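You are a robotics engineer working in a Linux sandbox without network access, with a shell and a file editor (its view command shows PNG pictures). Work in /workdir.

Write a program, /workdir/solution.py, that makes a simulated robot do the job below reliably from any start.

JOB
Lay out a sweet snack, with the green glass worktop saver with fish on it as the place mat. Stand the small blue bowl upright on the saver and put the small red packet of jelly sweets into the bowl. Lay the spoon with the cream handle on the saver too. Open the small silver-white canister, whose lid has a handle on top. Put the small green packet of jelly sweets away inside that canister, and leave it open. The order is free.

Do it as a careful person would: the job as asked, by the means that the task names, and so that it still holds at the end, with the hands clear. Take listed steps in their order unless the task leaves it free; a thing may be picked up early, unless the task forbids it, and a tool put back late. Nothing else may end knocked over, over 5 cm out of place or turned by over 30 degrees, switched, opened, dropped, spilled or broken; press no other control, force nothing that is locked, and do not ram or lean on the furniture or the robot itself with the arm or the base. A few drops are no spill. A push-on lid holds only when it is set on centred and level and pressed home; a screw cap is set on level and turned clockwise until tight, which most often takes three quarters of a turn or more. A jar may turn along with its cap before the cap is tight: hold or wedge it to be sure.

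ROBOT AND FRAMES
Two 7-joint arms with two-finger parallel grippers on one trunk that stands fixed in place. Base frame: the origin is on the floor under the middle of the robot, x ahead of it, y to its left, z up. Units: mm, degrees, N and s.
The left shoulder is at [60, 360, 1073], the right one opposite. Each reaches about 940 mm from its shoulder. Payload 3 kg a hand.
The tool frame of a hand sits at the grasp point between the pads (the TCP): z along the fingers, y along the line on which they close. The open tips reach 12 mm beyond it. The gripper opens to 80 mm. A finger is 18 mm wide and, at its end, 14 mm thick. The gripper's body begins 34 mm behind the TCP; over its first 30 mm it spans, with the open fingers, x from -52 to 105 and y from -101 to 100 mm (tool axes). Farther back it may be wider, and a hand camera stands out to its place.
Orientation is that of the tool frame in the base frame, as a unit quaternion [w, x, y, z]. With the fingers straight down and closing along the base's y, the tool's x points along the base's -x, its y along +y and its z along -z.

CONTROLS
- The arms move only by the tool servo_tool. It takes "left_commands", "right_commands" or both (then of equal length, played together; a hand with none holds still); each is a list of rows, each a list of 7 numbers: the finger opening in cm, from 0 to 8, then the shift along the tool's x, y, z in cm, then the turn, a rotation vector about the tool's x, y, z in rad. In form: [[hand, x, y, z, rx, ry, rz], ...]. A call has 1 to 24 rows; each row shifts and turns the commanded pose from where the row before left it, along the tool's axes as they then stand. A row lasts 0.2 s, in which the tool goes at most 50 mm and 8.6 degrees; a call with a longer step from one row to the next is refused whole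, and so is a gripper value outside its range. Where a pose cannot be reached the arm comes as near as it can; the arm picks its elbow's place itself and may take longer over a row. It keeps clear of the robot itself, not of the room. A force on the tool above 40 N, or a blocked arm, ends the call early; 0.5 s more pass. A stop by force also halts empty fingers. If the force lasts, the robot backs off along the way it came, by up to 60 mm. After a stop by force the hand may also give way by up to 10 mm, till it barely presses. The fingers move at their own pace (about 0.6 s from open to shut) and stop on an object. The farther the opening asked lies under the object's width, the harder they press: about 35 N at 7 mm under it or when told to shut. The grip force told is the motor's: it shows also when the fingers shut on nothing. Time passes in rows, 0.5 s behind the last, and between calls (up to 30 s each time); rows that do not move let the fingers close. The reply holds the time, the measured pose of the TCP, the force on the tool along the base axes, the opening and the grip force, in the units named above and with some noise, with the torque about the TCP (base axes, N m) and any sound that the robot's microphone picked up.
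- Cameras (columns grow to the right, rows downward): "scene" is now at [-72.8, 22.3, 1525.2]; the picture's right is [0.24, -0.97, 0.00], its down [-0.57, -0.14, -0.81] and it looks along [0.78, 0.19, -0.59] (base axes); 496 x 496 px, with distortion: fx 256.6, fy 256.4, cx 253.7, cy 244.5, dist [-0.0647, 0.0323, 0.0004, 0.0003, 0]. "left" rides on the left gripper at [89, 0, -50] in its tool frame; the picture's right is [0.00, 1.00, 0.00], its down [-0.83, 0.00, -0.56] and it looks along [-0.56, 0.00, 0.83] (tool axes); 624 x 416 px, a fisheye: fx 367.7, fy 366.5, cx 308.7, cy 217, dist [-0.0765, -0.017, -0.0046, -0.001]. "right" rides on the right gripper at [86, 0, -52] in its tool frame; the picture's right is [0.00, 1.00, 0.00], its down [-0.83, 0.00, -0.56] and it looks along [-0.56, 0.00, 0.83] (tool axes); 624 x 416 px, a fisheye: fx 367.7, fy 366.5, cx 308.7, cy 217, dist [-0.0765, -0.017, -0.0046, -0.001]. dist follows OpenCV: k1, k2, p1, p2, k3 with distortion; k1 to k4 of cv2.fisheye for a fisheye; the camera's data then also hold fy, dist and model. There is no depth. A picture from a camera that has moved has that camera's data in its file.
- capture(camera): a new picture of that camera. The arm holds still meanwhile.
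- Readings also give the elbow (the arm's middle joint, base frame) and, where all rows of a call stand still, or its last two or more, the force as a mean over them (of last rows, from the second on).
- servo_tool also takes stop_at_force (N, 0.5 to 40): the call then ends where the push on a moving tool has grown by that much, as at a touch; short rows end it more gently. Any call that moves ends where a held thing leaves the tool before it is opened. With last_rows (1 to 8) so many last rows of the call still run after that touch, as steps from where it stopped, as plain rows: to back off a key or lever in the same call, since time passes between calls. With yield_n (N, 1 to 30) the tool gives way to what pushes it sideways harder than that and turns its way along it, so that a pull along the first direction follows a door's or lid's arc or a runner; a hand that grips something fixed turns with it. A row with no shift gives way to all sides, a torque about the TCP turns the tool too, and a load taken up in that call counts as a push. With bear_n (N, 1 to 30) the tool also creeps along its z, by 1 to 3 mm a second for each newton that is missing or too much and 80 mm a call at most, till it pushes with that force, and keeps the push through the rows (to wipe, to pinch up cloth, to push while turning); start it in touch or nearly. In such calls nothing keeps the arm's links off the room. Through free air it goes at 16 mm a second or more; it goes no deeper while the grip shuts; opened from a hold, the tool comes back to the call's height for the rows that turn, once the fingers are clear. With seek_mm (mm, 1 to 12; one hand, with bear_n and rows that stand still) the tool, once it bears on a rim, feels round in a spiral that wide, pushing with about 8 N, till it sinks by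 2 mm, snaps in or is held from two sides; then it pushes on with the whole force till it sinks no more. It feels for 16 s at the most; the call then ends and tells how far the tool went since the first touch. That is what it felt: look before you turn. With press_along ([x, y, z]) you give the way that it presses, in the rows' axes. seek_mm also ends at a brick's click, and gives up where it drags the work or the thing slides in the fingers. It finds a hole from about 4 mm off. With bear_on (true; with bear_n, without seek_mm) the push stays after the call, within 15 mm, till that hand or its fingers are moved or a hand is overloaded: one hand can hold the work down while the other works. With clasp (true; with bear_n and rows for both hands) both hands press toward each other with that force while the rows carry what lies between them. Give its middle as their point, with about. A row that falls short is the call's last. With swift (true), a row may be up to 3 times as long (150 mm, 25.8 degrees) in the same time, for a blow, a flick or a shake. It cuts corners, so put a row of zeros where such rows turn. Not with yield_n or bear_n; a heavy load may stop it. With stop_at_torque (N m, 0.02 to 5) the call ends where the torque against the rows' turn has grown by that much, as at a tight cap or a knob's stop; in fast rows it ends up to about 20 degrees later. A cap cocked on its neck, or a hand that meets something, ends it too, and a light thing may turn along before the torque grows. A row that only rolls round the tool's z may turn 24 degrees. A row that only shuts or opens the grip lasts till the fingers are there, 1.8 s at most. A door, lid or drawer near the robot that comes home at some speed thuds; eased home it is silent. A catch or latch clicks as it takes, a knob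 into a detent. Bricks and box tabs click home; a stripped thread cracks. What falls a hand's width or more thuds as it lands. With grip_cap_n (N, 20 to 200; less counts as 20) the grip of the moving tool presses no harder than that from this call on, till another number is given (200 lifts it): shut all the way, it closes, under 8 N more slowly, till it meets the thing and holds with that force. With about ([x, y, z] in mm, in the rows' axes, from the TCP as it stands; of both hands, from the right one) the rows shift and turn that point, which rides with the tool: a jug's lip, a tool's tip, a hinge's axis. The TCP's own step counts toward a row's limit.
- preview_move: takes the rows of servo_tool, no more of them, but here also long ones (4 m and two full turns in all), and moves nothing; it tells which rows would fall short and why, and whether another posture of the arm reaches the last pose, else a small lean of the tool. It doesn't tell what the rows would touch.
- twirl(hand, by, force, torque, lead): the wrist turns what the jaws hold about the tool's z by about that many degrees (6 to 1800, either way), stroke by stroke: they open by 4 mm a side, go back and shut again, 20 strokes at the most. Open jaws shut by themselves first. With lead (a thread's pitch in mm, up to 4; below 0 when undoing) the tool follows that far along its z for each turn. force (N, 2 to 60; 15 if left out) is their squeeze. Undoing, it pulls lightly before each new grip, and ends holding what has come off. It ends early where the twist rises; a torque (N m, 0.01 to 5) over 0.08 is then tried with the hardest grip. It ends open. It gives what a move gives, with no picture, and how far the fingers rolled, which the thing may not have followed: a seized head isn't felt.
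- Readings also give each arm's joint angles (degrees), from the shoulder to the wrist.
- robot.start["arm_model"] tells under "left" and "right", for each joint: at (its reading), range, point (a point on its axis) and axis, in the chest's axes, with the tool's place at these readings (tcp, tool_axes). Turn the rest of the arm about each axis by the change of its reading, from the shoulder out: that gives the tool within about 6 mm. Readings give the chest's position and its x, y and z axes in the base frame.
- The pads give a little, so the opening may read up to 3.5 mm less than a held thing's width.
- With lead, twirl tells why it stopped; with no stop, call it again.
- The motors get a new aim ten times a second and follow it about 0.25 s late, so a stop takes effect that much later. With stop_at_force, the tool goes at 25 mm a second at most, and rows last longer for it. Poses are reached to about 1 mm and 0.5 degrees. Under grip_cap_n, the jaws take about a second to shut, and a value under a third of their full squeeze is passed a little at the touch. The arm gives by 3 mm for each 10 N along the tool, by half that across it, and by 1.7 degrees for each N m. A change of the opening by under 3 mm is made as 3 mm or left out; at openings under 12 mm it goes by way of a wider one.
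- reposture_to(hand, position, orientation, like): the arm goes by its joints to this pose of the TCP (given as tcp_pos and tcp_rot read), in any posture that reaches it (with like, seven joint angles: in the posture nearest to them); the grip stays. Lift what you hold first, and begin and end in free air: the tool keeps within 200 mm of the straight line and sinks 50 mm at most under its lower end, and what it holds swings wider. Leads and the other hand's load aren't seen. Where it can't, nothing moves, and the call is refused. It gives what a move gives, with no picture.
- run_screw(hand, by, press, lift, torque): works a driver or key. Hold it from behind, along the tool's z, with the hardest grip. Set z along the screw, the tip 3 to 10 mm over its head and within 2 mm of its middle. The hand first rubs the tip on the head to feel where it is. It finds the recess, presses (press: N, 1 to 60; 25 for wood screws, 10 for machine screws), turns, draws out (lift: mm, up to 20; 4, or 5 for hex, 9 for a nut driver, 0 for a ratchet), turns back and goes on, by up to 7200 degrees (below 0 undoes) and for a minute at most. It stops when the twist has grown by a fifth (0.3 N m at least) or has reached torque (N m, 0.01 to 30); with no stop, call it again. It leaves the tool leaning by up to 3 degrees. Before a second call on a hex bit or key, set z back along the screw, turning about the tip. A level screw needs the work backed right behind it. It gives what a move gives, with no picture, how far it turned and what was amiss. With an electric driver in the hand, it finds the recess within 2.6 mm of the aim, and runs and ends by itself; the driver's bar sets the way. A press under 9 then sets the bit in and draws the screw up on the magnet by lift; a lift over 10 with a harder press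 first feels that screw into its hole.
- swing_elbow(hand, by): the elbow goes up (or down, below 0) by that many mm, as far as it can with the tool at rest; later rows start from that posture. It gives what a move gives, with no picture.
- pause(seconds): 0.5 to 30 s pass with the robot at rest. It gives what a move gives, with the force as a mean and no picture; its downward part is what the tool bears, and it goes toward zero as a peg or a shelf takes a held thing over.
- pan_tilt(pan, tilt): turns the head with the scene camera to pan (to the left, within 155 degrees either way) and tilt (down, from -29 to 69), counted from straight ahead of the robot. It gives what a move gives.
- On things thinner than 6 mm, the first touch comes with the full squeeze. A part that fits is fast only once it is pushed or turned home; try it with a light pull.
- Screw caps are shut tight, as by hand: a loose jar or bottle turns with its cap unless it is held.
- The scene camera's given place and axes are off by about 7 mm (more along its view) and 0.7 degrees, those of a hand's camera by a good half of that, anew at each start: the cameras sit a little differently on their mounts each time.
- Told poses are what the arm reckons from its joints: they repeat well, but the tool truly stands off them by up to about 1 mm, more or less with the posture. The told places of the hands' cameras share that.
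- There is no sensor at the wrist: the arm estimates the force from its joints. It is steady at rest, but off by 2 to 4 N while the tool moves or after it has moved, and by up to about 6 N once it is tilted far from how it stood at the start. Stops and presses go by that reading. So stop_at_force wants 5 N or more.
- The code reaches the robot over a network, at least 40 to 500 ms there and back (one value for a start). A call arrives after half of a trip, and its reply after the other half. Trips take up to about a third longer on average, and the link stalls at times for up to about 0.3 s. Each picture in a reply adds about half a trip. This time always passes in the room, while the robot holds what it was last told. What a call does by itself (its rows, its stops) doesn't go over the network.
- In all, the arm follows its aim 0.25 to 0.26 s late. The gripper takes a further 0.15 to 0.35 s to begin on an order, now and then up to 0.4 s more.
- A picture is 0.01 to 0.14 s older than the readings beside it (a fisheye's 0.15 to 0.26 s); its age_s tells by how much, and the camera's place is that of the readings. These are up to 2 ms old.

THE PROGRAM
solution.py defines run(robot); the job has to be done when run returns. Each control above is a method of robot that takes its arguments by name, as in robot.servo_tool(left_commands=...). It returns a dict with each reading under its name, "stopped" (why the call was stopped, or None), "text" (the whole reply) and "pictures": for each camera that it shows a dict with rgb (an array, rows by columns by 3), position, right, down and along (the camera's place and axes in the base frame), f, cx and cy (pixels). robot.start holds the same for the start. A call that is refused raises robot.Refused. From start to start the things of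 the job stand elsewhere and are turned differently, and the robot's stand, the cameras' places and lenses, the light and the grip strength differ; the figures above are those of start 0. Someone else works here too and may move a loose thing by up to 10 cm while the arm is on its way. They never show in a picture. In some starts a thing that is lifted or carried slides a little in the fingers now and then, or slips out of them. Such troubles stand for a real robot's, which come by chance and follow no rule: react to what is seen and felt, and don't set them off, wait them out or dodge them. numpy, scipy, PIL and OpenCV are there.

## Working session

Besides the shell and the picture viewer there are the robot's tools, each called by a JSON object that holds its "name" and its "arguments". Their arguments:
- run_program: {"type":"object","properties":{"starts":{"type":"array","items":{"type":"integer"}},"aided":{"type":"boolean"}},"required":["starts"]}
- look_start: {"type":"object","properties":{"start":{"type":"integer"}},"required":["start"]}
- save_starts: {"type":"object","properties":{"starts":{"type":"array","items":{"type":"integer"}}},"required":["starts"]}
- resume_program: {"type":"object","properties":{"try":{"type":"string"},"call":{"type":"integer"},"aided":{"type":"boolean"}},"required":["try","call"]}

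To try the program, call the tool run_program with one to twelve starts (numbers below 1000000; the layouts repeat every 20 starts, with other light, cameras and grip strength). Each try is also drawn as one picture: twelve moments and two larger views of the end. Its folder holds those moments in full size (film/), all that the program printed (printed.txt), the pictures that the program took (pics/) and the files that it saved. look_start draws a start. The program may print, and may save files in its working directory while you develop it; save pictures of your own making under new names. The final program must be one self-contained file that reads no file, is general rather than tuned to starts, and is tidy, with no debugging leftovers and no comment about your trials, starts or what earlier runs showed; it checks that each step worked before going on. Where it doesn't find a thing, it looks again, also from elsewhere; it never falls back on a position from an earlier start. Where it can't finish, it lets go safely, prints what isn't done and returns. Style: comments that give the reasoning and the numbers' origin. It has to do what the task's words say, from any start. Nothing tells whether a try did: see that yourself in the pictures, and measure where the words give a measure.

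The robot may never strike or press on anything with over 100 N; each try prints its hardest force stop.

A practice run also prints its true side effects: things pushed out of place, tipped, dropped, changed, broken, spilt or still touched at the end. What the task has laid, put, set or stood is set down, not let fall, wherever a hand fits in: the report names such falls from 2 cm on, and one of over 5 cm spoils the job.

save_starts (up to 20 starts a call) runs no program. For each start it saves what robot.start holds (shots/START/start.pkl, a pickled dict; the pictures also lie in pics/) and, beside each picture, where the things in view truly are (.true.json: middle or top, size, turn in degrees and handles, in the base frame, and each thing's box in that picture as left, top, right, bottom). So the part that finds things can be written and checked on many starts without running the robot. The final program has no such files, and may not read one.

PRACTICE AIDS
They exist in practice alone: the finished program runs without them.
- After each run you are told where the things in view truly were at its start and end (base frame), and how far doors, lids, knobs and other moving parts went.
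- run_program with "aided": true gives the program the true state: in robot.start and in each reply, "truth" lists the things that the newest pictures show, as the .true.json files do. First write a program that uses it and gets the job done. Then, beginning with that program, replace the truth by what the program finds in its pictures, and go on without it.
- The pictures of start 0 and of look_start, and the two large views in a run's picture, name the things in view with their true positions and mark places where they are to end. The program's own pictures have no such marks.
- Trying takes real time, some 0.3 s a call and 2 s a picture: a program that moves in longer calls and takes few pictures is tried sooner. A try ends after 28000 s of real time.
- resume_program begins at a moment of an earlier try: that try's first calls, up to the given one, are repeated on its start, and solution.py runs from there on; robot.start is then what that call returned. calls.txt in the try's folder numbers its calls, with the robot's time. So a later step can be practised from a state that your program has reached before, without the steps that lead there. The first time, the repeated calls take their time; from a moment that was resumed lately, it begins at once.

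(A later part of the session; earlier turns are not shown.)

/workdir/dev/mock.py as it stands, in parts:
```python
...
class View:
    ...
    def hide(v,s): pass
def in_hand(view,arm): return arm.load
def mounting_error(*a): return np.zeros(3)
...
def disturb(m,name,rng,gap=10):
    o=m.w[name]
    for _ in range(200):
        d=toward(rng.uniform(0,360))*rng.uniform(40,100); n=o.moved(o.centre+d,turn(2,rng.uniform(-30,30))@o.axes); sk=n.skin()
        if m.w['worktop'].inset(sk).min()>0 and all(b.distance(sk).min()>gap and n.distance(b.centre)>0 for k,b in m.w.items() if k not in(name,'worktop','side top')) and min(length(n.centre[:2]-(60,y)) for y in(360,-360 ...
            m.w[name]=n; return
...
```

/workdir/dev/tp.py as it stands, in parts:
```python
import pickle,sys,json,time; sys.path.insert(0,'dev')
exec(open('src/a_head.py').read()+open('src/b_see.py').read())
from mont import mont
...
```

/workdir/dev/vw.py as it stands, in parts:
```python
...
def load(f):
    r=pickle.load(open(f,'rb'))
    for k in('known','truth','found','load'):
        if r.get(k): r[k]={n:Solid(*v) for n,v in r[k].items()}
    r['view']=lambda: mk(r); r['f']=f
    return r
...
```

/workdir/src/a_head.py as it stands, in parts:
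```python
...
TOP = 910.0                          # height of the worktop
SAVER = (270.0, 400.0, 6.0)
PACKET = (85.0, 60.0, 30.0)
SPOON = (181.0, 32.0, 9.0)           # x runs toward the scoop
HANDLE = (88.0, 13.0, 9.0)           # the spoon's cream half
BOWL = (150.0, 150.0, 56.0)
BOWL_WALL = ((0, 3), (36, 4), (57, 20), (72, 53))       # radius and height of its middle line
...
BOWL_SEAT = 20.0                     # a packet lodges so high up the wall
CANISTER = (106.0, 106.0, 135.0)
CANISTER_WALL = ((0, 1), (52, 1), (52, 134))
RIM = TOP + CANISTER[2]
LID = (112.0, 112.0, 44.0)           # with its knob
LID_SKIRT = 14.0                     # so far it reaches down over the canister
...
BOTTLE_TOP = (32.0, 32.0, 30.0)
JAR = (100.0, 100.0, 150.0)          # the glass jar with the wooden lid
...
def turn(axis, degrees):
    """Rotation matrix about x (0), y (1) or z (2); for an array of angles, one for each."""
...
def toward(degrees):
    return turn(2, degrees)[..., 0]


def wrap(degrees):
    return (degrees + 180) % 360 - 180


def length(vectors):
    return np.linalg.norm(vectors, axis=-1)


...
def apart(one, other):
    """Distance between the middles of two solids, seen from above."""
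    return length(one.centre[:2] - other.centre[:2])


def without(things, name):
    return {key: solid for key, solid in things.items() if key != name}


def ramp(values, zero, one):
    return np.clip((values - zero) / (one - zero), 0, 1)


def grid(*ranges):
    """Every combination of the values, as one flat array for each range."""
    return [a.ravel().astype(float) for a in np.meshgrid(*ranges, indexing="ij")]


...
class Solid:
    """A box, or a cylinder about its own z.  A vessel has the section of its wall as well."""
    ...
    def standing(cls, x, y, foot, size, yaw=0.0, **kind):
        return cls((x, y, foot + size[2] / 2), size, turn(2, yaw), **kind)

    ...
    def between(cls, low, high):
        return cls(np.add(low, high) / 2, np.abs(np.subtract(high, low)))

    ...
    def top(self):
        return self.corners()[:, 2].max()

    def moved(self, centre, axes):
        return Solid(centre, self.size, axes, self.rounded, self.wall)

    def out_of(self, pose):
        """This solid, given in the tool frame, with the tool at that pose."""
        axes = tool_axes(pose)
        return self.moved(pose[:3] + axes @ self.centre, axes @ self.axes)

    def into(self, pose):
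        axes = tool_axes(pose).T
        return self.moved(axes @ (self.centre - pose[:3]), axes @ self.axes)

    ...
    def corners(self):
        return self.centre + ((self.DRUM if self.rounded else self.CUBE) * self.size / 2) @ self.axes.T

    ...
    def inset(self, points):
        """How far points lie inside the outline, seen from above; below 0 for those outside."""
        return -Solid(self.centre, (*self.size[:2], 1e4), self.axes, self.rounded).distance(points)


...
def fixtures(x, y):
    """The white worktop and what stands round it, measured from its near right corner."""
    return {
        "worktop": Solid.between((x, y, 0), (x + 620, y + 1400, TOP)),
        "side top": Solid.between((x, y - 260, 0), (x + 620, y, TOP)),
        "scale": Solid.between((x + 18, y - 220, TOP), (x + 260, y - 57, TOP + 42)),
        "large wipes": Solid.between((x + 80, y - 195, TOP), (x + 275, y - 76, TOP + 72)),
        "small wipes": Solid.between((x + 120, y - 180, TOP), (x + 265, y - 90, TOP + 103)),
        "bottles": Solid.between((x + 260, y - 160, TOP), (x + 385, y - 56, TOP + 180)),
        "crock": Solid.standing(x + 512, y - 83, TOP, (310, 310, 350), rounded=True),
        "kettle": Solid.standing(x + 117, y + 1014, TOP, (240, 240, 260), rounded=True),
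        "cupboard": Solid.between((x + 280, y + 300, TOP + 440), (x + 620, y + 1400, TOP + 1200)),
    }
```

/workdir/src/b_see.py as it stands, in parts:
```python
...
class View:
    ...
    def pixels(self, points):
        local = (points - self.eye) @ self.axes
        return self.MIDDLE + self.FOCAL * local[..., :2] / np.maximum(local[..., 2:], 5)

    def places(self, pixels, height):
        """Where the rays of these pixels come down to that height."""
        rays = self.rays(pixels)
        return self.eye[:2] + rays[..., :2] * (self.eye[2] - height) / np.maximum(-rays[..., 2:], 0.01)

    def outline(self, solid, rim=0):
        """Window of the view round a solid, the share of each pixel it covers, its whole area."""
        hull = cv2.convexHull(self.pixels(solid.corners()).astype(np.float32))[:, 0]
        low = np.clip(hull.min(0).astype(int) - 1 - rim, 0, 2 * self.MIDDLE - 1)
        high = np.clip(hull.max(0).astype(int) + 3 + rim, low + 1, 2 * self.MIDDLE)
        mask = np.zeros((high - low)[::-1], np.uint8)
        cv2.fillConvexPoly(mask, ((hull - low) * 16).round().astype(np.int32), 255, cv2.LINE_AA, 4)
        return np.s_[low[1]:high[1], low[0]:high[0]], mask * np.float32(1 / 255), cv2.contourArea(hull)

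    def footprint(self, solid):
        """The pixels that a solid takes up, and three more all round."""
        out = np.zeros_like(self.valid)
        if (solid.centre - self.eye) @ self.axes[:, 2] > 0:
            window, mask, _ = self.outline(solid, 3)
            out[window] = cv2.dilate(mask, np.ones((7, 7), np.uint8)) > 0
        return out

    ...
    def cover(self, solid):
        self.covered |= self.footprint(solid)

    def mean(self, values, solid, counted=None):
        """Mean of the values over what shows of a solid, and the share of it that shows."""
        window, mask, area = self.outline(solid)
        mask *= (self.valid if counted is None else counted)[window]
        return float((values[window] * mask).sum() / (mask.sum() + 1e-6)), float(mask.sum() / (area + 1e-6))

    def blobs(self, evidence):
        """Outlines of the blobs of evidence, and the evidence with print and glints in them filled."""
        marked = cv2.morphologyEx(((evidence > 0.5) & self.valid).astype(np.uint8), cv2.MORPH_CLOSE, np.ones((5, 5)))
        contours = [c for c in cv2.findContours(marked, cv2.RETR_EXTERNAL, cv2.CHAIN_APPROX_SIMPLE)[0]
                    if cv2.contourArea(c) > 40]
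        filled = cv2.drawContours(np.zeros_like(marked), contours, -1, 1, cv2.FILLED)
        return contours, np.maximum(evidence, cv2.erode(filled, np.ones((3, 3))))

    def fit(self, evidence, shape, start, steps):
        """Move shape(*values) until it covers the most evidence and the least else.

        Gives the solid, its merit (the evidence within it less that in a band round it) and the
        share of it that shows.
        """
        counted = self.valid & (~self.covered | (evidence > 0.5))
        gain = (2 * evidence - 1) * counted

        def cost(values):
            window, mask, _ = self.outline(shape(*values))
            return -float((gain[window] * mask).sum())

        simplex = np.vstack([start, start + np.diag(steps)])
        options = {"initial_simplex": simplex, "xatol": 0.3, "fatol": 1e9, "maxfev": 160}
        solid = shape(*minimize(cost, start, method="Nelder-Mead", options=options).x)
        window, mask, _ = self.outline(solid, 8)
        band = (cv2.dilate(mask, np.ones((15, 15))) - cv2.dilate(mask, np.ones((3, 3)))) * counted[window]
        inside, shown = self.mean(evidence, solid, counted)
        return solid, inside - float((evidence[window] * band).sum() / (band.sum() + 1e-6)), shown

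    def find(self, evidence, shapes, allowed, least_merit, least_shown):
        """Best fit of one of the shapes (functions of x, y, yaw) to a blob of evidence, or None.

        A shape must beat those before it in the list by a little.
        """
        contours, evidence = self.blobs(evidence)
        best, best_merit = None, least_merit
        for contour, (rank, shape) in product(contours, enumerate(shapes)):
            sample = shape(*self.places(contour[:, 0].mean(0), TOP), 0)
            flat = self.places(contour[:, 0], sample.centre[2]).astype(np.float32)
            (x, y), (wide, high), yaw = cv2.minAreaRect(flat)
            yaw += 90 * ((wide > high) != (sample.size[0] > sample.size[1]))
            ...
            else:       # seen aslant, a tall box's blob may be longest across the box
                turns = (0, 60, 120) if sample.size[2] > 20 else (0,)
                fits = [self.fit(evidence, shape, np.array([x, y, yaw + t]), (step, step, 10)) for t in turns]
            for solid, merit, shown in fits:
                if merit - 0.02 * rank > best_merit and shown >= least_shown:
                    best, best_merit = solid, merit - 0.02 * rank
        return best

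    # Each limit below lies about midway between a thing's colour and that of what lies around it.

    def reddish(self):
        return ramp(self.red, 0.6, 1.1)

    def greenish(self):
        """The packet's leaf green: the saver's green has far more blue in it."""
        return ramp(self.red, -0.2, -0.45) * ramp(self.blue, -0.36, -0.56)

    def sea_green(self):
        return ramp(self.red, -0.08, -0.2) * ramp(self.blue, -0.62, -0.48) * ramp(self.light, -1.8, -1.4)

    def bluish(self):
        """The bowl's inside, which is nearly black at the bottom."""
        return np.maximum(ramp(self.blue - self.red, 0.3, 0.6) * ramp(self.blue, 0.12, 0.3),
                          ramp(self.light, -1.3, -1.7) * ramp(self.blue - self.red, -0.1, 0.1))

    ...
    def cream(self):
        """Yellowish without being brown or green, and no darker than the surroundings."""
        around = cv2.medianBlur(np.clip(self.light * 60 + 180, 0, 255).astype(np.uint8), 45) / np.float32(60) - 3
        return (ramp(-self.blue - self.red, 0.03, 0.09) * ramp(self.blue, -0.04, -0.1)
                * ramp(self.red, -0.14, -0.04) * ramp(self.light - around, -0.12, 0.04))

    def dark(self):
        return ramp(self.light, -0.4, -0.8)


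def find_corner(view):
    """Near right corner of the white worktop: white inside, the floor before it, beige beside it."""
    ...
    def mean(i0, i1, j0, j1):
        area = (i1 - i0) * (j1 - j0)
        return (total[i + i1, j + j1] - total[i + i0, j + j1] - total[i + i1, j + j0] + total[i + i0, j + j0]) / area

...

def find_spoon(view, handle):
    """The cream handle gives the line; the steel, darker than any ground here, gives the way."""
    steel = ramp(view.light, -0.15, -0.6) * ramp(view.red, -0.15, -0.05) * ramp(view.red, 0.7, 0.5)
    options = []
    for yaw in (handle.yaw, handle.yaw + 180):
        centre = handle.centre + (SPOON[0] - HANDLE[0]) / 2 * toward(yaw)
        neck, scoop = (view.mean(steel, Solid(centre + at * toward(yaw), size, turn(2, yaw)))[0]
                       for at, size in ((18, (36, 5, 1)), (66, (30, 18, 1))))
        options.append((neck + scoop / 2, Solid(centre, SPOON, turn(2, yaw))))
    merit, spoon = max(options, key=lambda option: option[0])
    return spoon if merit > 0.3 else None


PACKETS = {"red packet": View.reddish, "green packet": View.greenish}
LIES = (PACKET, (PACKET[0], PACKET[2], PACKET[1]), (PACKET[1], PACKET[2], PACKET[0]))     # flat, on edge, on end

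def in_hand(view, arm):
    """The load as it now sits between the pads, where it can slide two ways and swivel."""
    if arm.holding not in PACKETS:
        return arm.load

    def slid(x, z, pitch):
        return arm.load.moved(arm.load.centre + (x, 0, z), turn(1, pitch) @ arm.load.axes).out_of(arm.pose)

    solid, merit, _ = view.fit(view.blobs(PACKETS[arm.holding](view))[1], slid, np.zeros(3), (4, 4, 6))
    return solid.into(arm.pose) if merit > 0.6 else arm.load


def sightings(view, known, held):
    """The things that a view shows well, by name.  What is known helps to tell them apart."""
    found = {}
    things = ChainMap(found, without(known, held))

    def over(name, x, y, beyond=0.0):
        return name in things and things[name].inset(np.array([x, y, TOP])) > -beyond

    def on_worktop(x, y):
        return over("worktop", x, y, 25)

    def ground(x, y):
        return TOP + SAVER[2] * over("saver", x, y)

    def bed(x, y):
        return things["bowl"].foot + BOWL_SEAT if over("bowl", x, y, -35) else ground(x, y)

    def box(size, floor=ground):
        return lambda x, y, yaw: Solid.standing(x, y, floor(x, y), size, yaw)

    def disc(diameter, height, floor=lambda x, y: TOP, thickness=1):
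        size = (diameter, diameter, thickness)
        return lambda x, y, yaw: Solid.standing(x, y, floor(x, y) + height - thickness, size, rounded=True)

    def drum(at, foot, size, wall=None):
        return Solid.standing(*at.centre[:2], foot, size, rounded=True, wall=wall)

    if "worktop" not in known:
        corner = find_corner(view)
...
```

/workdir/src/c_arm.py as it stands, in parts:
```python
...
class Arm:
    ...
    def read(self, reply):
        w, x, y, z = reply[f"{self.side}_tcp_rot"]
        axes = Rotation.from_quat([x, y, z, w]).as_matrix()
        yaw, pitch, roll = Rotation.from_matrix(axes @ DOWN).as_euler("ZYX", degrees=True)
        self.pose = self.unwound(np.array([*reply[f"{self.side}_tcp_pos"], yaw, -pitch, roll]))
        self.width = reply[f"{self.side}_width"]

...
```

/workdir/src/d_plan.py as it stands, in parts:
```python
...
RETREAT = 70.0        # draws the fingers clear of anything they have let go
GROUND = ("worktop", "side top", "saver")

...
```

```bash
cd /workdir; grep -E '^   #|TAKE|PUT' runs/008_start0/printed.txt | cut -c1-130 | awk 'NR<200' | sed 's/ F .*//' | sed -n '1,125p'
```

```text
   #1 t6 l rows 24  p [ 520.7  470.  1280.1] q [  24  -42  -28  136  -40   45 -147] w 79.9
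   #2 t9 r rows 14  p [ 543.5 -127.  1314.3] q [ 22   7  13  73 -20 111 -61] w 79.9
   #3 t13 r rows 14  p [ 629.6  -90.  1280. ] q [  20   -7    8  110  -27   41 -138] w 79.9
   #5 t17 r rows 12  p [ 518.2 -469.2 1278.7] q [   9  -39  -17  138  -27   40 -155] w 79.9
   #6 t19 l rows 8  p [ 660.4  280.5 1280.8] q [  36  -13  -25  116  -30   39 -144] w 79.9
   #8 t23 l rows 12  p [ 629.7  -26.8 1014.4] q [  44   28  -12   89    6   64 -138] w 79.9
   #9 t25 l rows 1  p [ 629.8  -26.6 1014.1] q [  44   28  -12   89    6   64 -138] w 30.2
   #11 t28 l rows 3  p [630.6 -26.8 968.7] q [  43   31  -11   91    6   59 -137] w 30.2
   #12 t31 l rows 9 g p [630.2 -26.3 923.8] q [  44   34  -12   93    8   54 -139] w 30.2
   #13 t32 l rows 1  p [630.2 -26.3 923.9] q [  44   34  -12   93    8   54 -139] w 13.0
TAKE spoon ('left', array([630.2, -26.3, 923.9,  11.7,   0.1,  -0. ]), 13.0) t 32.2
   #14 t37 l rows 21  p [676.2 240.5 954.6] q [  27   22  -18  108    8   52 -175] w 13.0
   #16 t39 l rows 2  p [676.3 240.3 955. ] q [  27   22  -18  108    8   52 -175] w 13.0
   #17 t42 l rows 16 g p [676.7 241.1 929.6] q [  26   24  -17  109    9   48 -175] w 13.0
PUT spoon left [676.7 241.1 929.6  -0.2  -0.    0. ] foot 915.6
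   #18 t44 l rows 1  p [676.7 241.1 929.6] q [  26   24  -17  109    9   48 -175] w 39.2
   #19 t46 l rows 6 g p [676.1 241.  955. ] q [  26   22  -17  108    8   51 -174] w 39.2
   #20 t47 l rows 3  p [676.  240.8 999.7] q [  26   18  -17  106    6   57 -173] w 39.2
   #21 t50 l rows 10  p [ 604.8  242.7 1279. ] q [  28  -21  -12  124  -29   39 -142] w 39.2
   #23 t55 l rows 15  p [ 768.3  345.3 1041.7] q [ 16  21 -16 103   8  37 -93] w 39.2
   #24 t56 l rows 1  p [ 768.2  345.1 1041.7] q [ 16  21 -16 103   8  37 -93] w 36.0
   #26 t58 l rows 3  p [782.8 343.  998.9] q [ 15  26 -14 101  10  33 -94] w 36.0
   #27 t61 l rows 9 g p [798.4 343.6 956.5] q [ 13  32 -12  98  11  30 -96] w 36.0
   #28 t62 l rows 1  p [798.2 343.3 957.9] q [ 13  32 -12  98  11  30 -96] w 6.1
TAKE bowl ('left', array([798.2, 343.3, 957.9,  89.7,   0.1, -21.2]), 6.1) t 62.4
   #29 t66 l rows 13  p [609.6 416.5 987.2] q [   5    1  -11  138   20   23 -127] w 6.1
   #31 t68 l rows 2  p [608.7 417.6 989.3] q [   5    0  -11  138   20   23 -128] w 6.1
   #32 t71 l rows 16 g p [608.7 418.5 963.3] q [   5    4  -10  139   24   19 -132] w 6.1
PUT bowl left [608.7 418.5 963.3  75.1   0.3 -21.7] foot 915.3
   #33 t72 l rows 1  p [608.8 418.5 963.3] q [   5    4  -10  138   24   20 -131] w 32.0
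   #34 t74 l rows 5 g p [600.  420.  986.3] q [   5   -1  -11  140   20   22 -128] w 32.0
   #35 t75 l rows 3  p [ 584.3  425.5 1028.7] q [   3   -8  -11  141   14   28 -124] w 32.0
   #36 t78 l rows 12  p [ 626.3  400.  1279.8] q [   6  -20   -8  124  -19   35 -157] w 32.0
   #38 t83 l rows 12  p [ 652.8   71.7 1021.4] q [  18   22    9   97   -4   62 -123] w 32.0
   #39 t85 l rows 1  p [ 652.7   72.2 1021.3] q [  18   22   10   96   -4   62 -123] w 79.9
   #41 t87 l rows 3  p [652.5  70.4 976.3] q [  18   25    9   99   -5   56 -122] w 79.9
   #42 t90 l rows 10 g p [652.   69.8 931.7] q [  18   28    9  101   -6   51 -122] w 79.9
   #43 t92 l rows 1  p [652.   69.8 931.8] q [  18   28    9  101   -6   51 -121] w 0.0
   #44 t93 l rows 1  p [652.   69.8 931.8] q [  18   28    9  101   -6   51 -121] w 79.9
   #45 t95 l rows 5  p [ 650.7   69.8 1020.5] q [  17   22   10   97   -4   62 -122] w 79.9
   #46 t98 l rows 10  p [ 603.3   69.2 1280.4] q [  20   -9   11  112  -26   42 -137] w 79.9
   #48 t102 l rows 10  p [ 605.4   11.  1021.3] q [  20   20   15   99   -6   61 -114] w 79.9
   #50 t104 l rows 3  p [601.5   5.5 975.5] q [  20   23   15  102   -7   55 -114] w 79.9
   #51 t107 l rows 9 g p [602.3   4.  931.5] q [  22   27   12  103   -7   51 -113] w 79.9
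   #52 t109 l rows 1  p [602.3   4.  931.4] q [  22   27   12  104   -7   51 -113] w 59.8
TAKE red packet ('left', array([602.3,   4. , 931.4,  29. ,  -0.1,   0.3]), 59.8) t 108.9
   #53 t114 l rows 22  p [ 677.3  408.7 1016.2] q [  -6   15    1  107   -1   58 -154] w 59.8
   #55 t116 l rows 2  p [ 680.3  407.6 1018.2] q [  -6   15    1  106   -1   58 -154] w 59.8
   #56 t122 l rows 24 g p [681.1 407.8 962.5] q [  -6   19    2  110   -1   51 -154] w 59.8
PUT red packet left [681.1 407.8 962.5  30.1   0.6   0.1] foot 938.9
   #57 t123 l rows 1  p [681.2 407.8 962.5] q [  -6   20    2  109   -1   52 -154] w 67.7
   #58 t125 l rows 5 g p [681.1 407.8 987.5] q [  -6   18    2  108   -1   55 -154] w 67.7
   #59 t126 l rows 3  p [ 681.   407.7 1032.7] q [  -6   15    2  105   -1   60 -154] w 67.7
   #60 t129 l rows 9  p [ 629.   407.9 1279.4] q [  -4  -19    0  124  -12   34 -162] w 67.7
   #62 t136 l rows 18  p [ 520.7 -182.6  992.4] q [ 34  50  44  70 -71  98 -54] w 67.7
   #63 t137 l rows 1  p [ 520.6 -182.5  992.2] q [ 34  50  44  70 -71  98 -54] w 79.6
   #65 t140 l rows 3  p [ 543.2 -164.3  959.7] q [ 32  52  42  72 -71  95 -52] w 79.6
   #66 t142 l rows 9 g p [ 563.6 -140.4  928.3] q [ 29  52  40  76 -72  91 -51] w 79.6
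   #67 t145 l rows 1  p [ 563.5 -140.6  928.5] q [ 29  52  40  76 -72  91 -51] w 59.8
TAKE green packet ('left', array([ 563.5, -140.6,  928.5,   47.3,   45. ,   -0.2]), 59.8) t 144.7
   #68 t148 l rows 4  p [ 564.4 -140.9  964. ] q [ 28  50  43  75 -72  94 -53] w 59.8
   #69 t153 l rows 23  p [657.3   7.4 998.4] q [-38  57  73 111 -31  25 -42] w 59.8
   #71 t156 l rows 2  p [658.3   7.6 998.2] q [-39  57  73 111 -30  25 -43] w 59.8
   #72 t159 l rows 16 g p [658.5   7.1 970.5] q [-37  59  71 111 -32  23 -44] w 59.8
PUT green packet left [658.5   7.1 970.5  99.8 -45.2  -0.2] foot 907.8
   #73 t160 l rows 1  p [658.5   7.1 970.4] q [-37  59  71 111 -32  23 -44] w 79.9
   #74 t162 l rows 6 g p [654.7  24.3 988.6] q [-41  58  74 113 -31  24 -44] w 79.9
   #75 t164 l rows 3  p [ 650.    56.3 1019.5] q [-48  56  79 116 -29  28 -46] w 79.9
   #76 t168 l rows 20  p [ 609.2    3.  1279.8] q [ -46   31  102  100  -67   66 -116] w 79.9
   #78 t174 l rows 14  p [ 518.9  469.3 1278.5] q [-110   73  136  133  -78   82 -126] w 79.9
   #79 t178 r rows 14  p [ 766.9  -54.6 1153.3] q [  26   25    0   80  -16   50 -147] w 79.9
   #80 t179 r rows 1  p [ 766.5  -54.8 1152.9] q [  26   25    0   80  -16   50 -147] w 50.0
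   #82 t182 r rows 3  p [ 789.6  -55.4 1114.3] q [  24   31    0   78  -15   47 -147] w 50.0
   #83 t185 r rows 10 g p [ 809.4  -54.2 1073. ] q [  24   36    0   75  -15   44 -148] w 50.0
   #84 t187 r rows 1  p [ 809.1  -53.3 1073.3] q [  24   36    0   75  -16   44 -148] w 19.4
TAKE lid ('right', array([ 809.1,  -53.3, 1073.3,    0.5,   28.1,   -0.3]), 19.4) t 186.6
   #85 t192 r rows 21  p [ 613.2 -127.5  977.4] q [  22    8    0  131  -35   18 -127] w 19.4
   #87 t194 r rows 2  p [ 613.1 -127.6  977.8] q [  22    8   -1  131  -36   17 -126] w 19.4
   #88 t197 r rows 16 g p [ 612.9 -127.2  952.1] q [  23   11   -2  131  -41   14 -121] w 19.4
PUT lid right [ 612.9 -127.2  952.1    0.    28.2   -0.1] foot 909.6
   #89 t198 r rows 1  p [ 612.9 -127.2  952.1] q [  23   11   -2  131  -41   14 -121] w 45.4
   #90 t200 r rows 5 g p [ 600.6 -127.8  973.7] q [  22    7   -1  133  -38   16 -124] w 45.4
   #91 t202 r rows 3  p [ 579.7 -127.5 1013.5] q [  23    0    1  136  -32   21 -128] w 45.4
   #92 t204 r rows 10  p [ 700.7  -53.8 1280.4] q [  24    8    4   92  -27   45 -139] w 45.4
   #94 t210 r rows 12  p [ 647.8   34.  1075.4] q [ 38  35   3  68 -23  85 -67] w 45.4
   #95 t211 r rows 1  p [ 647.9   33.9 1075.4] q [ 38  35   3  68 -23  85 -67] w 60.5
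   #97 t216 r rows 13  p [ 626.7   -3.8 1074.8] q [  20   12   15  109  -18   40 -145] w 60.5
   #99 t219 r rows 3  p [ 643.     1.2 1033.8] q [  23   17   11  108  -20   37 -143] w 60.5
   #100 t222 r rows 10 g p [661.1   4.7 992. ] q [  23   23   10  105  -22   33 -142] w 60.5
   #101 t224 r rows 1  p [660.6   4.2 992. ] q [  23   23   10  105  -22   33 -142] w 29.5
TAKE green packet ('right', array([660.6,   4.2, 992. ,  10. ,  21.7,  -0.2]), 29.5) t 223.9
   #102 t228 r rows 16  p [ 811.8  -55.2 1150.4] q [  15   34   11   69  -16   50 -159] w 29.5
   #104 t230 r rows 2  p [ 806.8  -54.7 1154.8] q [  16   34   11   68  -16   52 -160] w 29.5
   #105 t235 r rows 24 g p [ 813.   -54.4 1038.4] q [  15   41   12   71  -16   48 -159] w 29.5
   #106 t237 r rows 3 g p [ 812.9  -53.3 1025. ] q [  17   42    9   70  -14   49 -160] w 29.5
PUT green packet right [ 812.9  -53.3 1025.    10.2   20.9   -0.5] foot 938.1
   #107 t238 r rows 1  p [ 813.1  -53.3 1024.8] q [  17   42    9   70  -14   49 -160] w 37.8
   #108 t240 r rows 6 g p [ 804.2  -54.4 1048.5] q [  16   39   10   72  -14   50 -160] w 37.8
   #109 t241 r rows 3  p [ 788.6  -58.  1089.9] q [  16   34   10   74  -14   53 -160] w 37.8
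   #110 t244 r rows 7  p [ 700.2  -53.5 1279.7] q [  21    8    8   93  -28   45 -138] w 37.8
   #112 t248 r rows 13  p [ 517.5 -469.  1282.1] q [   8  -39  -16  138  -27   40 -156] w 37.8
   #113 t250 l rows 6  p [ 605.4  340.1 1279.4] q [ -91   58  127  121  -79   76 -122] w 79.9
   #115 t252 l rows 6  p [ 520.1  470.8 1279.5] q [-110   73  136  133  -78   82 -127] w 79.9
```

```bash
cd /workdir; python3 - <<'EOF'
import pickle,numpy as np
np.set_printoptions(suppress=True,precision=2,linewidth=200)
d=pickle.load(open('shots/0/start.pkl','rb'))
for s in('left','right'):
    m=d['arm_model'][s]
    for k,v in m.items(): print(s,k,np.array(v).tolist())
print([k for k in d])
EOF
```

```text
left at [6.77, -20.7, 6.21, 111.5, 2.18, 89.11, 12.57]
left range [[-164.0, 164.0], [-99.0, 99.0], [-164.0, 164.0], [6.0, 174.0], [-164.0, 164.0], [-33.0, 179.0], [-209.0, 119.0]]
left point [[60.0, 360.0, 0.0], [60.0, 360.0, 0.0], [-50.9, 373.2, 295.6], [24.2, 355.3, 324.6], [399.6, 268.5, 400.9], [399.6, 268.5, 400.9], [485.5, 249.4, 293.9]]
left axis [[0.0, 0.0, -1.0], [0.118, 0.993, 0.0], [0.351, -0.0417, -0.9354], [0.2177, 0.9753, 0.0382], [-0.976, 0.2172, 0.016], [0.2172, 0.9761, 0.0002], [0.0003, -0.0003, 1.0]]
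left slides [False, False, False, False, False, False, False]
left tcp [485.4, 249.4, 193.9]
left tool_axes [[-1.0, -0.0003, 0.0003], [-0.0003, 1.0, 0.0003], [-0.0003, 0.0003, -1.0]]
right at [15.52, -15.81, 8.58, 94.28, 2.42, 101.37, 24.23]
right range [[-164.0, 164.0], [-99.0, 99.0], [-164.0, 164.0], [6.0, 174.0], [-164.0, 164.0], [-33.0, 179.0], [-209.0, 119.0]]
right point [[60.0, -360.0, 0.0], [60.0, -360.0, 0.0], [-23.0, -383.0, 304.0], [49.4, -350.2, 326.3], [376.5, -199.1, 482.7], [376.5, -199.1, 482.7], [456.6, -162.9, 375.7]]
right axis [[0.0, 0.0, 1.0], [-0.2676, 0.9635, 0.0], [-0.2625, -0.0729, 0.9622], [-0.4028, 0.9144, -0.0406], [0.894, 0.4026, 0.1969], [-0.4108, 0.9117, 0.0008], [-0.0005, 0.0007, -1.0]]
right slides [False, False, False, False, False, False, False]
right tcp [456.6, -162.9, 275.7]
right tool_axes [[-1.0, -0.0004, 0.0005], [-0.0004, 1.0, 0.0007], [-0.0005, 0.0007, -1.0]]
['stopped', 'text', 'time', 'left_tcp_pos', 'left_tcp_rot', 'left_ft_force', 'left_ft_torque', 'left_width', 'left_gripper_force', 'left_joint angles', 'left_elbow', 'right_tcp_pos', 'right_tcp_rot', 'right_ft_force', 'right_ft_torque', 'right_width', 'right_gripper_force', 'right_joint angles', 'right_elbow', 'chest position', 'chest axes', 'head pan, tilt', 'pictures', 'arm_model']
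```

```bash
cd /workdir; cp -r src old/src_0810; python3 - <<'EOF'
import re
p='src/b_see.py'; s=open(p).read()
a=s.index("    def outline(self"); b=s.index("    def footprint(")
s=s[:a]+'''    def outline(self, solid, rim=0):
        """Window of the view round a solid, the share of each pixel it covers, its whole area."""
        hull = cv2.convexHull(self.pixels(solid.corners()).astype(np.float32))[:, 0]
        low = np.clip(hull.min(0).astype(int) - 1 - rim, 0, 2 * self.MIDDLE - 1)
        high = np.clip(hull.max(0).astype(int) + 3 + rim, low + 1, 2 * self.MIDDLE)
        zoom = int(np.clip(400 // (high - low).max(), 1, 8))      # drawing adds half a pixel all round
        mask = np.zeros(zoom * (high - low)[::-1], np.uint8)
        cv2.fillConvexPoly(mask, (((hull - low + 0.5) * zoom - 0.5) * 16).astype(np.int32), 255, cv2.LINE_AA, 4)
        mask = cv2.resize(mask, (high - low).tolist(), interpolation=cv2.INTER_AREA) * np.float32(1 / 255)
        return np.s_[low[1]:high[1], low[0]:high[0]], mask, cv2.contourArea(hull)

'''+s[b:]
a=s.index("    def blobs(self"); b=s.index("    # Each limit below")
s=s[:a]+'''    def blobs(self, evidence):
        marked = cv2.morphologyEx(((evidence > 0.5) & self.valid).astype(np.uint8), cv2.MORPH_CLOSE, np.ones((5, 5)))
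        return [cv2.convexHull(contour) for contour in cv2.findContours(marked, cv2.RETR_EXTERNAL, cv2.CHAIN_APPROX_SIMPLE)[0]
                if cv2.contourArea(contour) > 40]

    @staticmethod
    def filled(evidence, blob):
        """All the things have convex outlines, so print and glints within a blob count as well."""
        inside = cv2.fillConvexPoly(np.zeros(evidence.shape, np.uint8), blob, 1)
        return np.maximum(evidence, np.float32(0.8) * cv2.erode(inside, np.ones((3, 3))))

    def fit(self, evidence, shape, start, steps):
        """Move shape(*values) until it covers the most evidence and the least else.

        Gives the solid, its merit (the evidence within it less that in a band round it) and the
        share of it that shows.
        """
        counted = self.valid & (~self.covered | (evidence > 0.5))
        gain = (2 * evidence - 1) * counted

        def cost(values):
            window, mask, _ = self.outline(shape(*values))
            return -float((gain[window] * mask).sum())

        simplex = np.vstack([start, start + np.diag(steps)])
        options = {"initial_simplex": simplex, "xatol": 0.3, "fatol": 1e9, "maxfev": 160}
        solid = shape(*minimize(cost, start, method="Nelder-Mead", options=options).x)
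        window, mask, _ = self.outline(solid, 8)
        band = (cv2.dilate(mask, np.ones((15, 15))) - cv2.dilate(mask, np.ones((3, 3)))) * self.valid[window]
        inside, shown = self.mean(evidence, solid, counted)
        return solid, inside - float((evidence[window] * band).sum() / (band.sum() + 1e-6)), shown

    def finds(self, evidence, shapes, allowed, least_merit, least_shown):
        """Fits of the shapes (functions of x, y, yaw) to blobs of evidence, best first.

        The first shape is the expected one: another must show almost whole and fit clearly better.
        """
        good = []
        for blob, shape in product(self.blobs(evidence), shapes):
            odd = shape is not shapes[0]
            sample = shape(*self.places(blob[:, 0].mean(0), TOP), 0)
            (x, y), (wide, high), yaw = cv2.minAreaRect(self.places(blob[:, 0], sample.centre[2]).astype(np.float32))
            yaw += 90 * ((wide > high) != (sample.size[0] > sample.size[1]))
            ratio = cv2.contourArea(blob) / (self.outline(shape(x, y, yaw))[2] + 1e-6)
            if not (0.6 * least_shown < ratio < 2 and allowed(x, y)):
                continue
            fit = partial(self.fit, self.filled(evidence, blob))
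            step = sample.size[:2].min() / 8 + 1
            if sample.rounded:
                fits = [fit(partial(shape, yaw=0), np.array([x, y]), (step, step))]
            else:       # seen aslant, a tall box's blob may be longest across the box
                turns = (0, 60, 120) if sample.size[2] > 20 else (0,)
                fits = [fit(shape, np.array([x, y, yaw + t]), (step, step, 10)) for t in turns]
            good += [(merit - 0.06 * odd, solid) for solid, merit, shown in fits
                     if merit > least_merit and shown > (0.93 if odd else least_shown)]
        return [solid for _, solid in sorted(good, key=lambda pair: -pair[0])]

'''+s[b:]
s=s.replace('''        return ramp(self.red, 0.6, 1.1)
''','''        """Wood and the floor are red too, but lack blue."""
        return ramp(self.red, 0.35, 0.75) * ramp(self.red + self.blue, 0.15, 0.45)
''')
s=s.replace('''    def dark(self):''','''    def grey(self):
        return ramp(np.abs(self.red - self.blue), 0.34, 0.2) * ramp(self.light, -1.2, -0.9)

    def dark(self):''')
a=s.index("def find_spoon("); b=s.index("PACKETS = {")
s=s[:a]+'''def whole_spoon(view, handle, last):
    """The spoon to a handle, or None.  Steel takes on any colour, but its neck stands out as a ridge."""
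    colour = np.dstack([view.light, 2 * view.red, 2 * view.blue])
    along, across = grid(np.arange(50, 86, 2), np.arange(-12, 13))
    options = []
    for yaw in (handle.yaw, handle.yaw + 180):
        spots = handle.centre + np.column_stack([along, across, 0 * along]) @ turn(2, yaw).T
        uv = view.pixels(spots).reshape(-1, 25, 2).astype(np.float32)
        strip = cv2.remap(colour, uv, None, cv2.INTER_LINEAR)
        sides = [length(strip[:, 7:18] - side.mean(1, keepdims=True)) for side in (strip[:, :4], strip[:, -4:])]
        shown = cv2.remap(view.valid.astype(np.uint8), uv, None, cv2.INTER_NEAREST).min(1)
        ridge = np.mean(ramp(np.minimum(*sides).max(1), 0.08, 0.3) * shown)
        spoon = Solid(handle.centre + (SPOON[0] - HANDLE[0]) / 2 * toward(yaw), SPOON, turn(2, yaw))
        familiar = last is not None and apart(spoon, last) < 15 and abs(wrap(yaw - last.yaw)) < 15
        options.append((ridge + 0.6 * familiar, spoon))
    merit, spoon = max(options, key=lambda option: option[0])
    return spoon if merit > 0.5 else None


'''+s[b:]
a=s.index("def in_hand(")
s=s[:a]+'''def in_hand(view, arm):
    """The load as it now sits between the pads, where it can slide two ways and swivel."""
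    if arm.holding not in PACKETS:
        return arm.load

    def slid(x, z, pitch):
        return arm.load.moved(arm.load.centre + (x, 0, z), turn(1, pitch) @ arm.load.axes).out_of(arm.pose)

    evidence = PACKETS[arm.holding](view)
    for blob in sorted(view.blobs(evidence), key=cv2.contourArea)[-1:]:
        solid, merit, _ = view.fit(view.filled(evidence, blob), slid, np.zeros(3), (4, 4, 6))
        if merit > 0.6:
            return solid.into(arm.pose)
    return arm.load


def is_open(things):
    return "canister" in things and ("lid" not in things or things["lid"].foot < RIM - 50)


def sightings(view, known, held):
    """The things that a view shows well, by name.  What is known helps to tell them apart."""
    found = {}
    things = ChainMap(found, without(known, held))

    def note(name, solids):
        for solid in islice(filter(None, solids), name != held):
            found[name] = solid

    def over(name, x, y, beyond=0.0):
        return name in things and things[name].inset(np.array([x, y, TOP])) > -beyond

    def ground(x, y):
        return TOP + SAVER[2] * over("saver", x, y)

    def bed(x, y):
        return things["bowl"].foot + BOWL_SEAT if over("bowl", x, y, -35) else ground(x, y)

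    def box(size, floor=ground):
        return lambda x, y, yaw: Solid.standing(x, y, floor(x, y), size, yaw)

    def disc(diameter, height, floor=lambda x, y: TOP, thickness=1):
        size = (diameter, diameter, thickness)
        return lambda x, y, yaw: Solid.standing(x, y, floor(x, y) + height - thickness, size, rounded=True)

    def drums(tops, height, size, wall=None):
        return [Solid.standing(*top.centre[:2], top.top - height, size, rounded=True, wall=wall) for top in tops]

    def mouth(vessel):
        return Solid((*vessel.centre[:2], vessel.top), (*vessel.size[:2] - 8, 1), rounded=True)

    if "worktop" not in known:
        corner = find_corner(view)
        if corner is None:
            return found
        found.update(fixtures(*corner))
    anywhere, on_white = partial(over, "worktop", beyond=100), partial(over, "worktop")
    for name in ("canister", "lid", "jar", "bowl"):
        if name in things:
            view.cover(things[name])

    note("saver", view.finds(view.sea_green(), [box(SAVER, lambda x, y: TOP)], on_white, 0.6, 0.7))
    rims = view.finds(view.bluish(), [disc(147, BOWL[2], ground)], on_white, 0.6, 0.4)
    note("bowl", drums(rims, BOWL[2], BOWL, BOWL_WALL))
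    dark = view.dark() * (1 - ramp(view.blue - view.red, 0.3, 0.6))
    rims = view.finds(dark, [disc(103, CANISTER[2])], partial(over, "canister", beyond=70), 0.55, 0.2)
    note("canister", drums(rims, CANISTER[2], CANISTER, CANISTER_WALL))
    lidless = "canister" in found or is_open(things)

    # A packet fills nearly a third of the bowl's mouth, and at least a twentieth of the canister's.
    for name, vessel, share in (("red packet", "bowl", 0.15), ("green packet", "canister", 0.03)):
        evidence = PACKETS[name](view)
        if vessel in found and view.mean(evidence, mouth(found[vessel]))[0] > share:
            note(name, [Solid(found[vessel].centre, PACKET[1:2] * 2 + PACKET[2:])])
        else:
            lies = sorted(LIES, key=lambda lie: name in known and lie != tuple(known[name].size))
            note(name, view.finds(evidence, [box(lie, bed) for lie in lies], anywhere, 0.65, 0.65))
    handles = view.finds(view.cream(), [box(HANDLE)], on_white, 0.5, 0.75)
    note("spoon", (whole_spoon(view, handle, known.get("spoon")) for handle in handles))

    if "red packet" in things:        # a corner of it could pass for the bottle top
        view.hide(things["red packet"])
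    note("bottle top", view.finds(view.reddish(), [disc(BOTTLE_TOP[0], 30, ground, 30)], on_white, 0.7, 0.9))
    wooden = view.wooden()
    note("jar", drums(view.finds(wooden, [disc(JAR[0], JAR[2], thickness=20)], on_white, 0.7, 0.6), JAR[2], JAR))
    # The knob alone does not tell its height.  It is the only small wooden thing on a grey disc.
    knob = disc(21, LID[2] - 3, ground if lidless else lambda x, y: RIM - LID_SKIRT, 6)
    lids = drums(view.finds(wooden, [knob], on_white, 0.55, 0.7), LID[2] - 3, LID)
    note("lid", (lid for lid in lids if view.mean(view.grey(), mouth(lid))[0] > 0.75))
    if "lid" in found and not lidless:
        found["canister"] = Solid.standing(*found["lid"].centre[:2], TOP, CANISTER, rounded=True, wall=CANISTER_WALL)
    return found
'''
open(p,'w').write(s)
p='src/a_head.py'; s=open(p).read()
s=s.replace('''        "worktop": Solid.between((x, y, 0), (x + 620, y + 1400, TOP)),
        "side top": Solid.between((x, y - 260, 0), (x + 620, y, TOP)),''','''        "worktop": Solid.between((x, y, 0), (x + 620, y + 800, TOP)),
        "counter": Solid.between((x, y - 260, 0), (x + 620, y + 1400, TOP)),''')
open(p,'w').write(s)
EOF
sed -i 's/"side top"/"counter"/' src/d_plan.py; sed -i "s/'side top'/'counter'/" dev/mock.py
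python3 dev/ev.py 8 | cut -c1-250
```

```text
008:004 z1280 : saver 4,6 -1d | bowl 4,-2 | spoon -0,3 -0d | red p 1,4 -2d | green 1,3 -1d | lid 2,-0 | canis 2,-0 | bottl at [768 167 931] | jar at [958 222 985] | corner [6. 3.]
008:007 z1281 : saver -0,6 -0d | bowl 0,4 | spoon -1,5 -2d | [lid missed 1.0] | [canis missed 1.0] | bottl 2,4 | jar at [950 224 985]
008:010 z1014 : spoon -0,2 -1d | red p 0,3 -1d | green -2,1 -1d
008:022 z1279 : saver 1,5 0d | bowl 1,4 | spoon 0,4 -0d | red p 2,4 -1d | green 2,3 8d | [lid missed 1.0] | [canis missed 1.0] | bottl 2,4
008:025 z1042 : bowl -2,3 | spoon -3,1 -2d | jar at [956 220 985]
008:037 z1280 : saver -1,6 0d | bowl 1,4 | spoon -0,4 0d | red p 2,5 -1d | green!! 1,-11 17d | lid!! -245,565 | canis!! -245,565 | bottl 2,5 | jar at [952 224 985]
008:040 z1021 : red p -0,2 -0d
008:047 z1280 : saver 1,6 0d | bowl 2,4 | spoon 1,5 1d | red p 3,4 -0d | lid 2,3 | canis 2,3 | bottl 3,5
008:049 z1021 : red p -0,2 -1d
008:054 z1016 red packet: bowl 5,6 | spoon -1,2 0d
008:061 z1279 : saver 0,5 -0d | bowl 0,5 | spoon -1,4 -0d | red p!! -3,2,z-7 -30d | green!! 1,-11 18d | bottl 2,5 | jar at [952 224 985]
008:064 z992 : green 1,3 0d
008:070 z998 green packet: [canis missed 0.9]
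008:077 z1280 : saver 1,6 -0d | [bowl missed 1.0] | spoon 2,6 0d | red p!! 6,42,z-20 2d | green 3,3 80d | lid!! 74,-20,z-121 | [canis missed 1.0] | bottl 2,4 | jar at [957 227 985]
008:081 z1153 : spoon 1,4 -1d | green 3,5 80d | lid 1,0 | canis 1,0 | bottl 2,1
008:093 z1280 : saver 3,6 -1d | bowl 5,-3 | spoon 2,4 -0d | red p!! 2,-6,z-7 -30d | green 2,2 72d | canis 1,0 | bottl 2,2 | jar at [956 223 985]
008:096 z1075 : green -0,-1 78d | lid -0,0 | bottl 2,0
008:098 z1075 : spoon 2,1 1d | green 0,1 79d | lid 1,1 | [bottl missed 0.8]
008:103 z1150 green packet: spoon -0,5 -1d | canis 5,1 | bottl 2,2
008:111 z1280 : saver 3,6 -1d | bowl 5,-2 | spoon 2,4 0d | red p!! 2,-5,z-7 -30d | green!! 2,9,z22 -2d | canis 1,1 | bottl 2,3 | jar at [957 223 985]
008:114 z1279 : saver 1,6 0d | bowl!! 173,-553,z-6 | spoon 0,5 -1d | red p!! 3,9,z-20 -6d | [green missed 1.0] | [canis missed 0.9] | bottl 2,5 | jar at [950 222 985]
views 24 bad 12 missed 10
```

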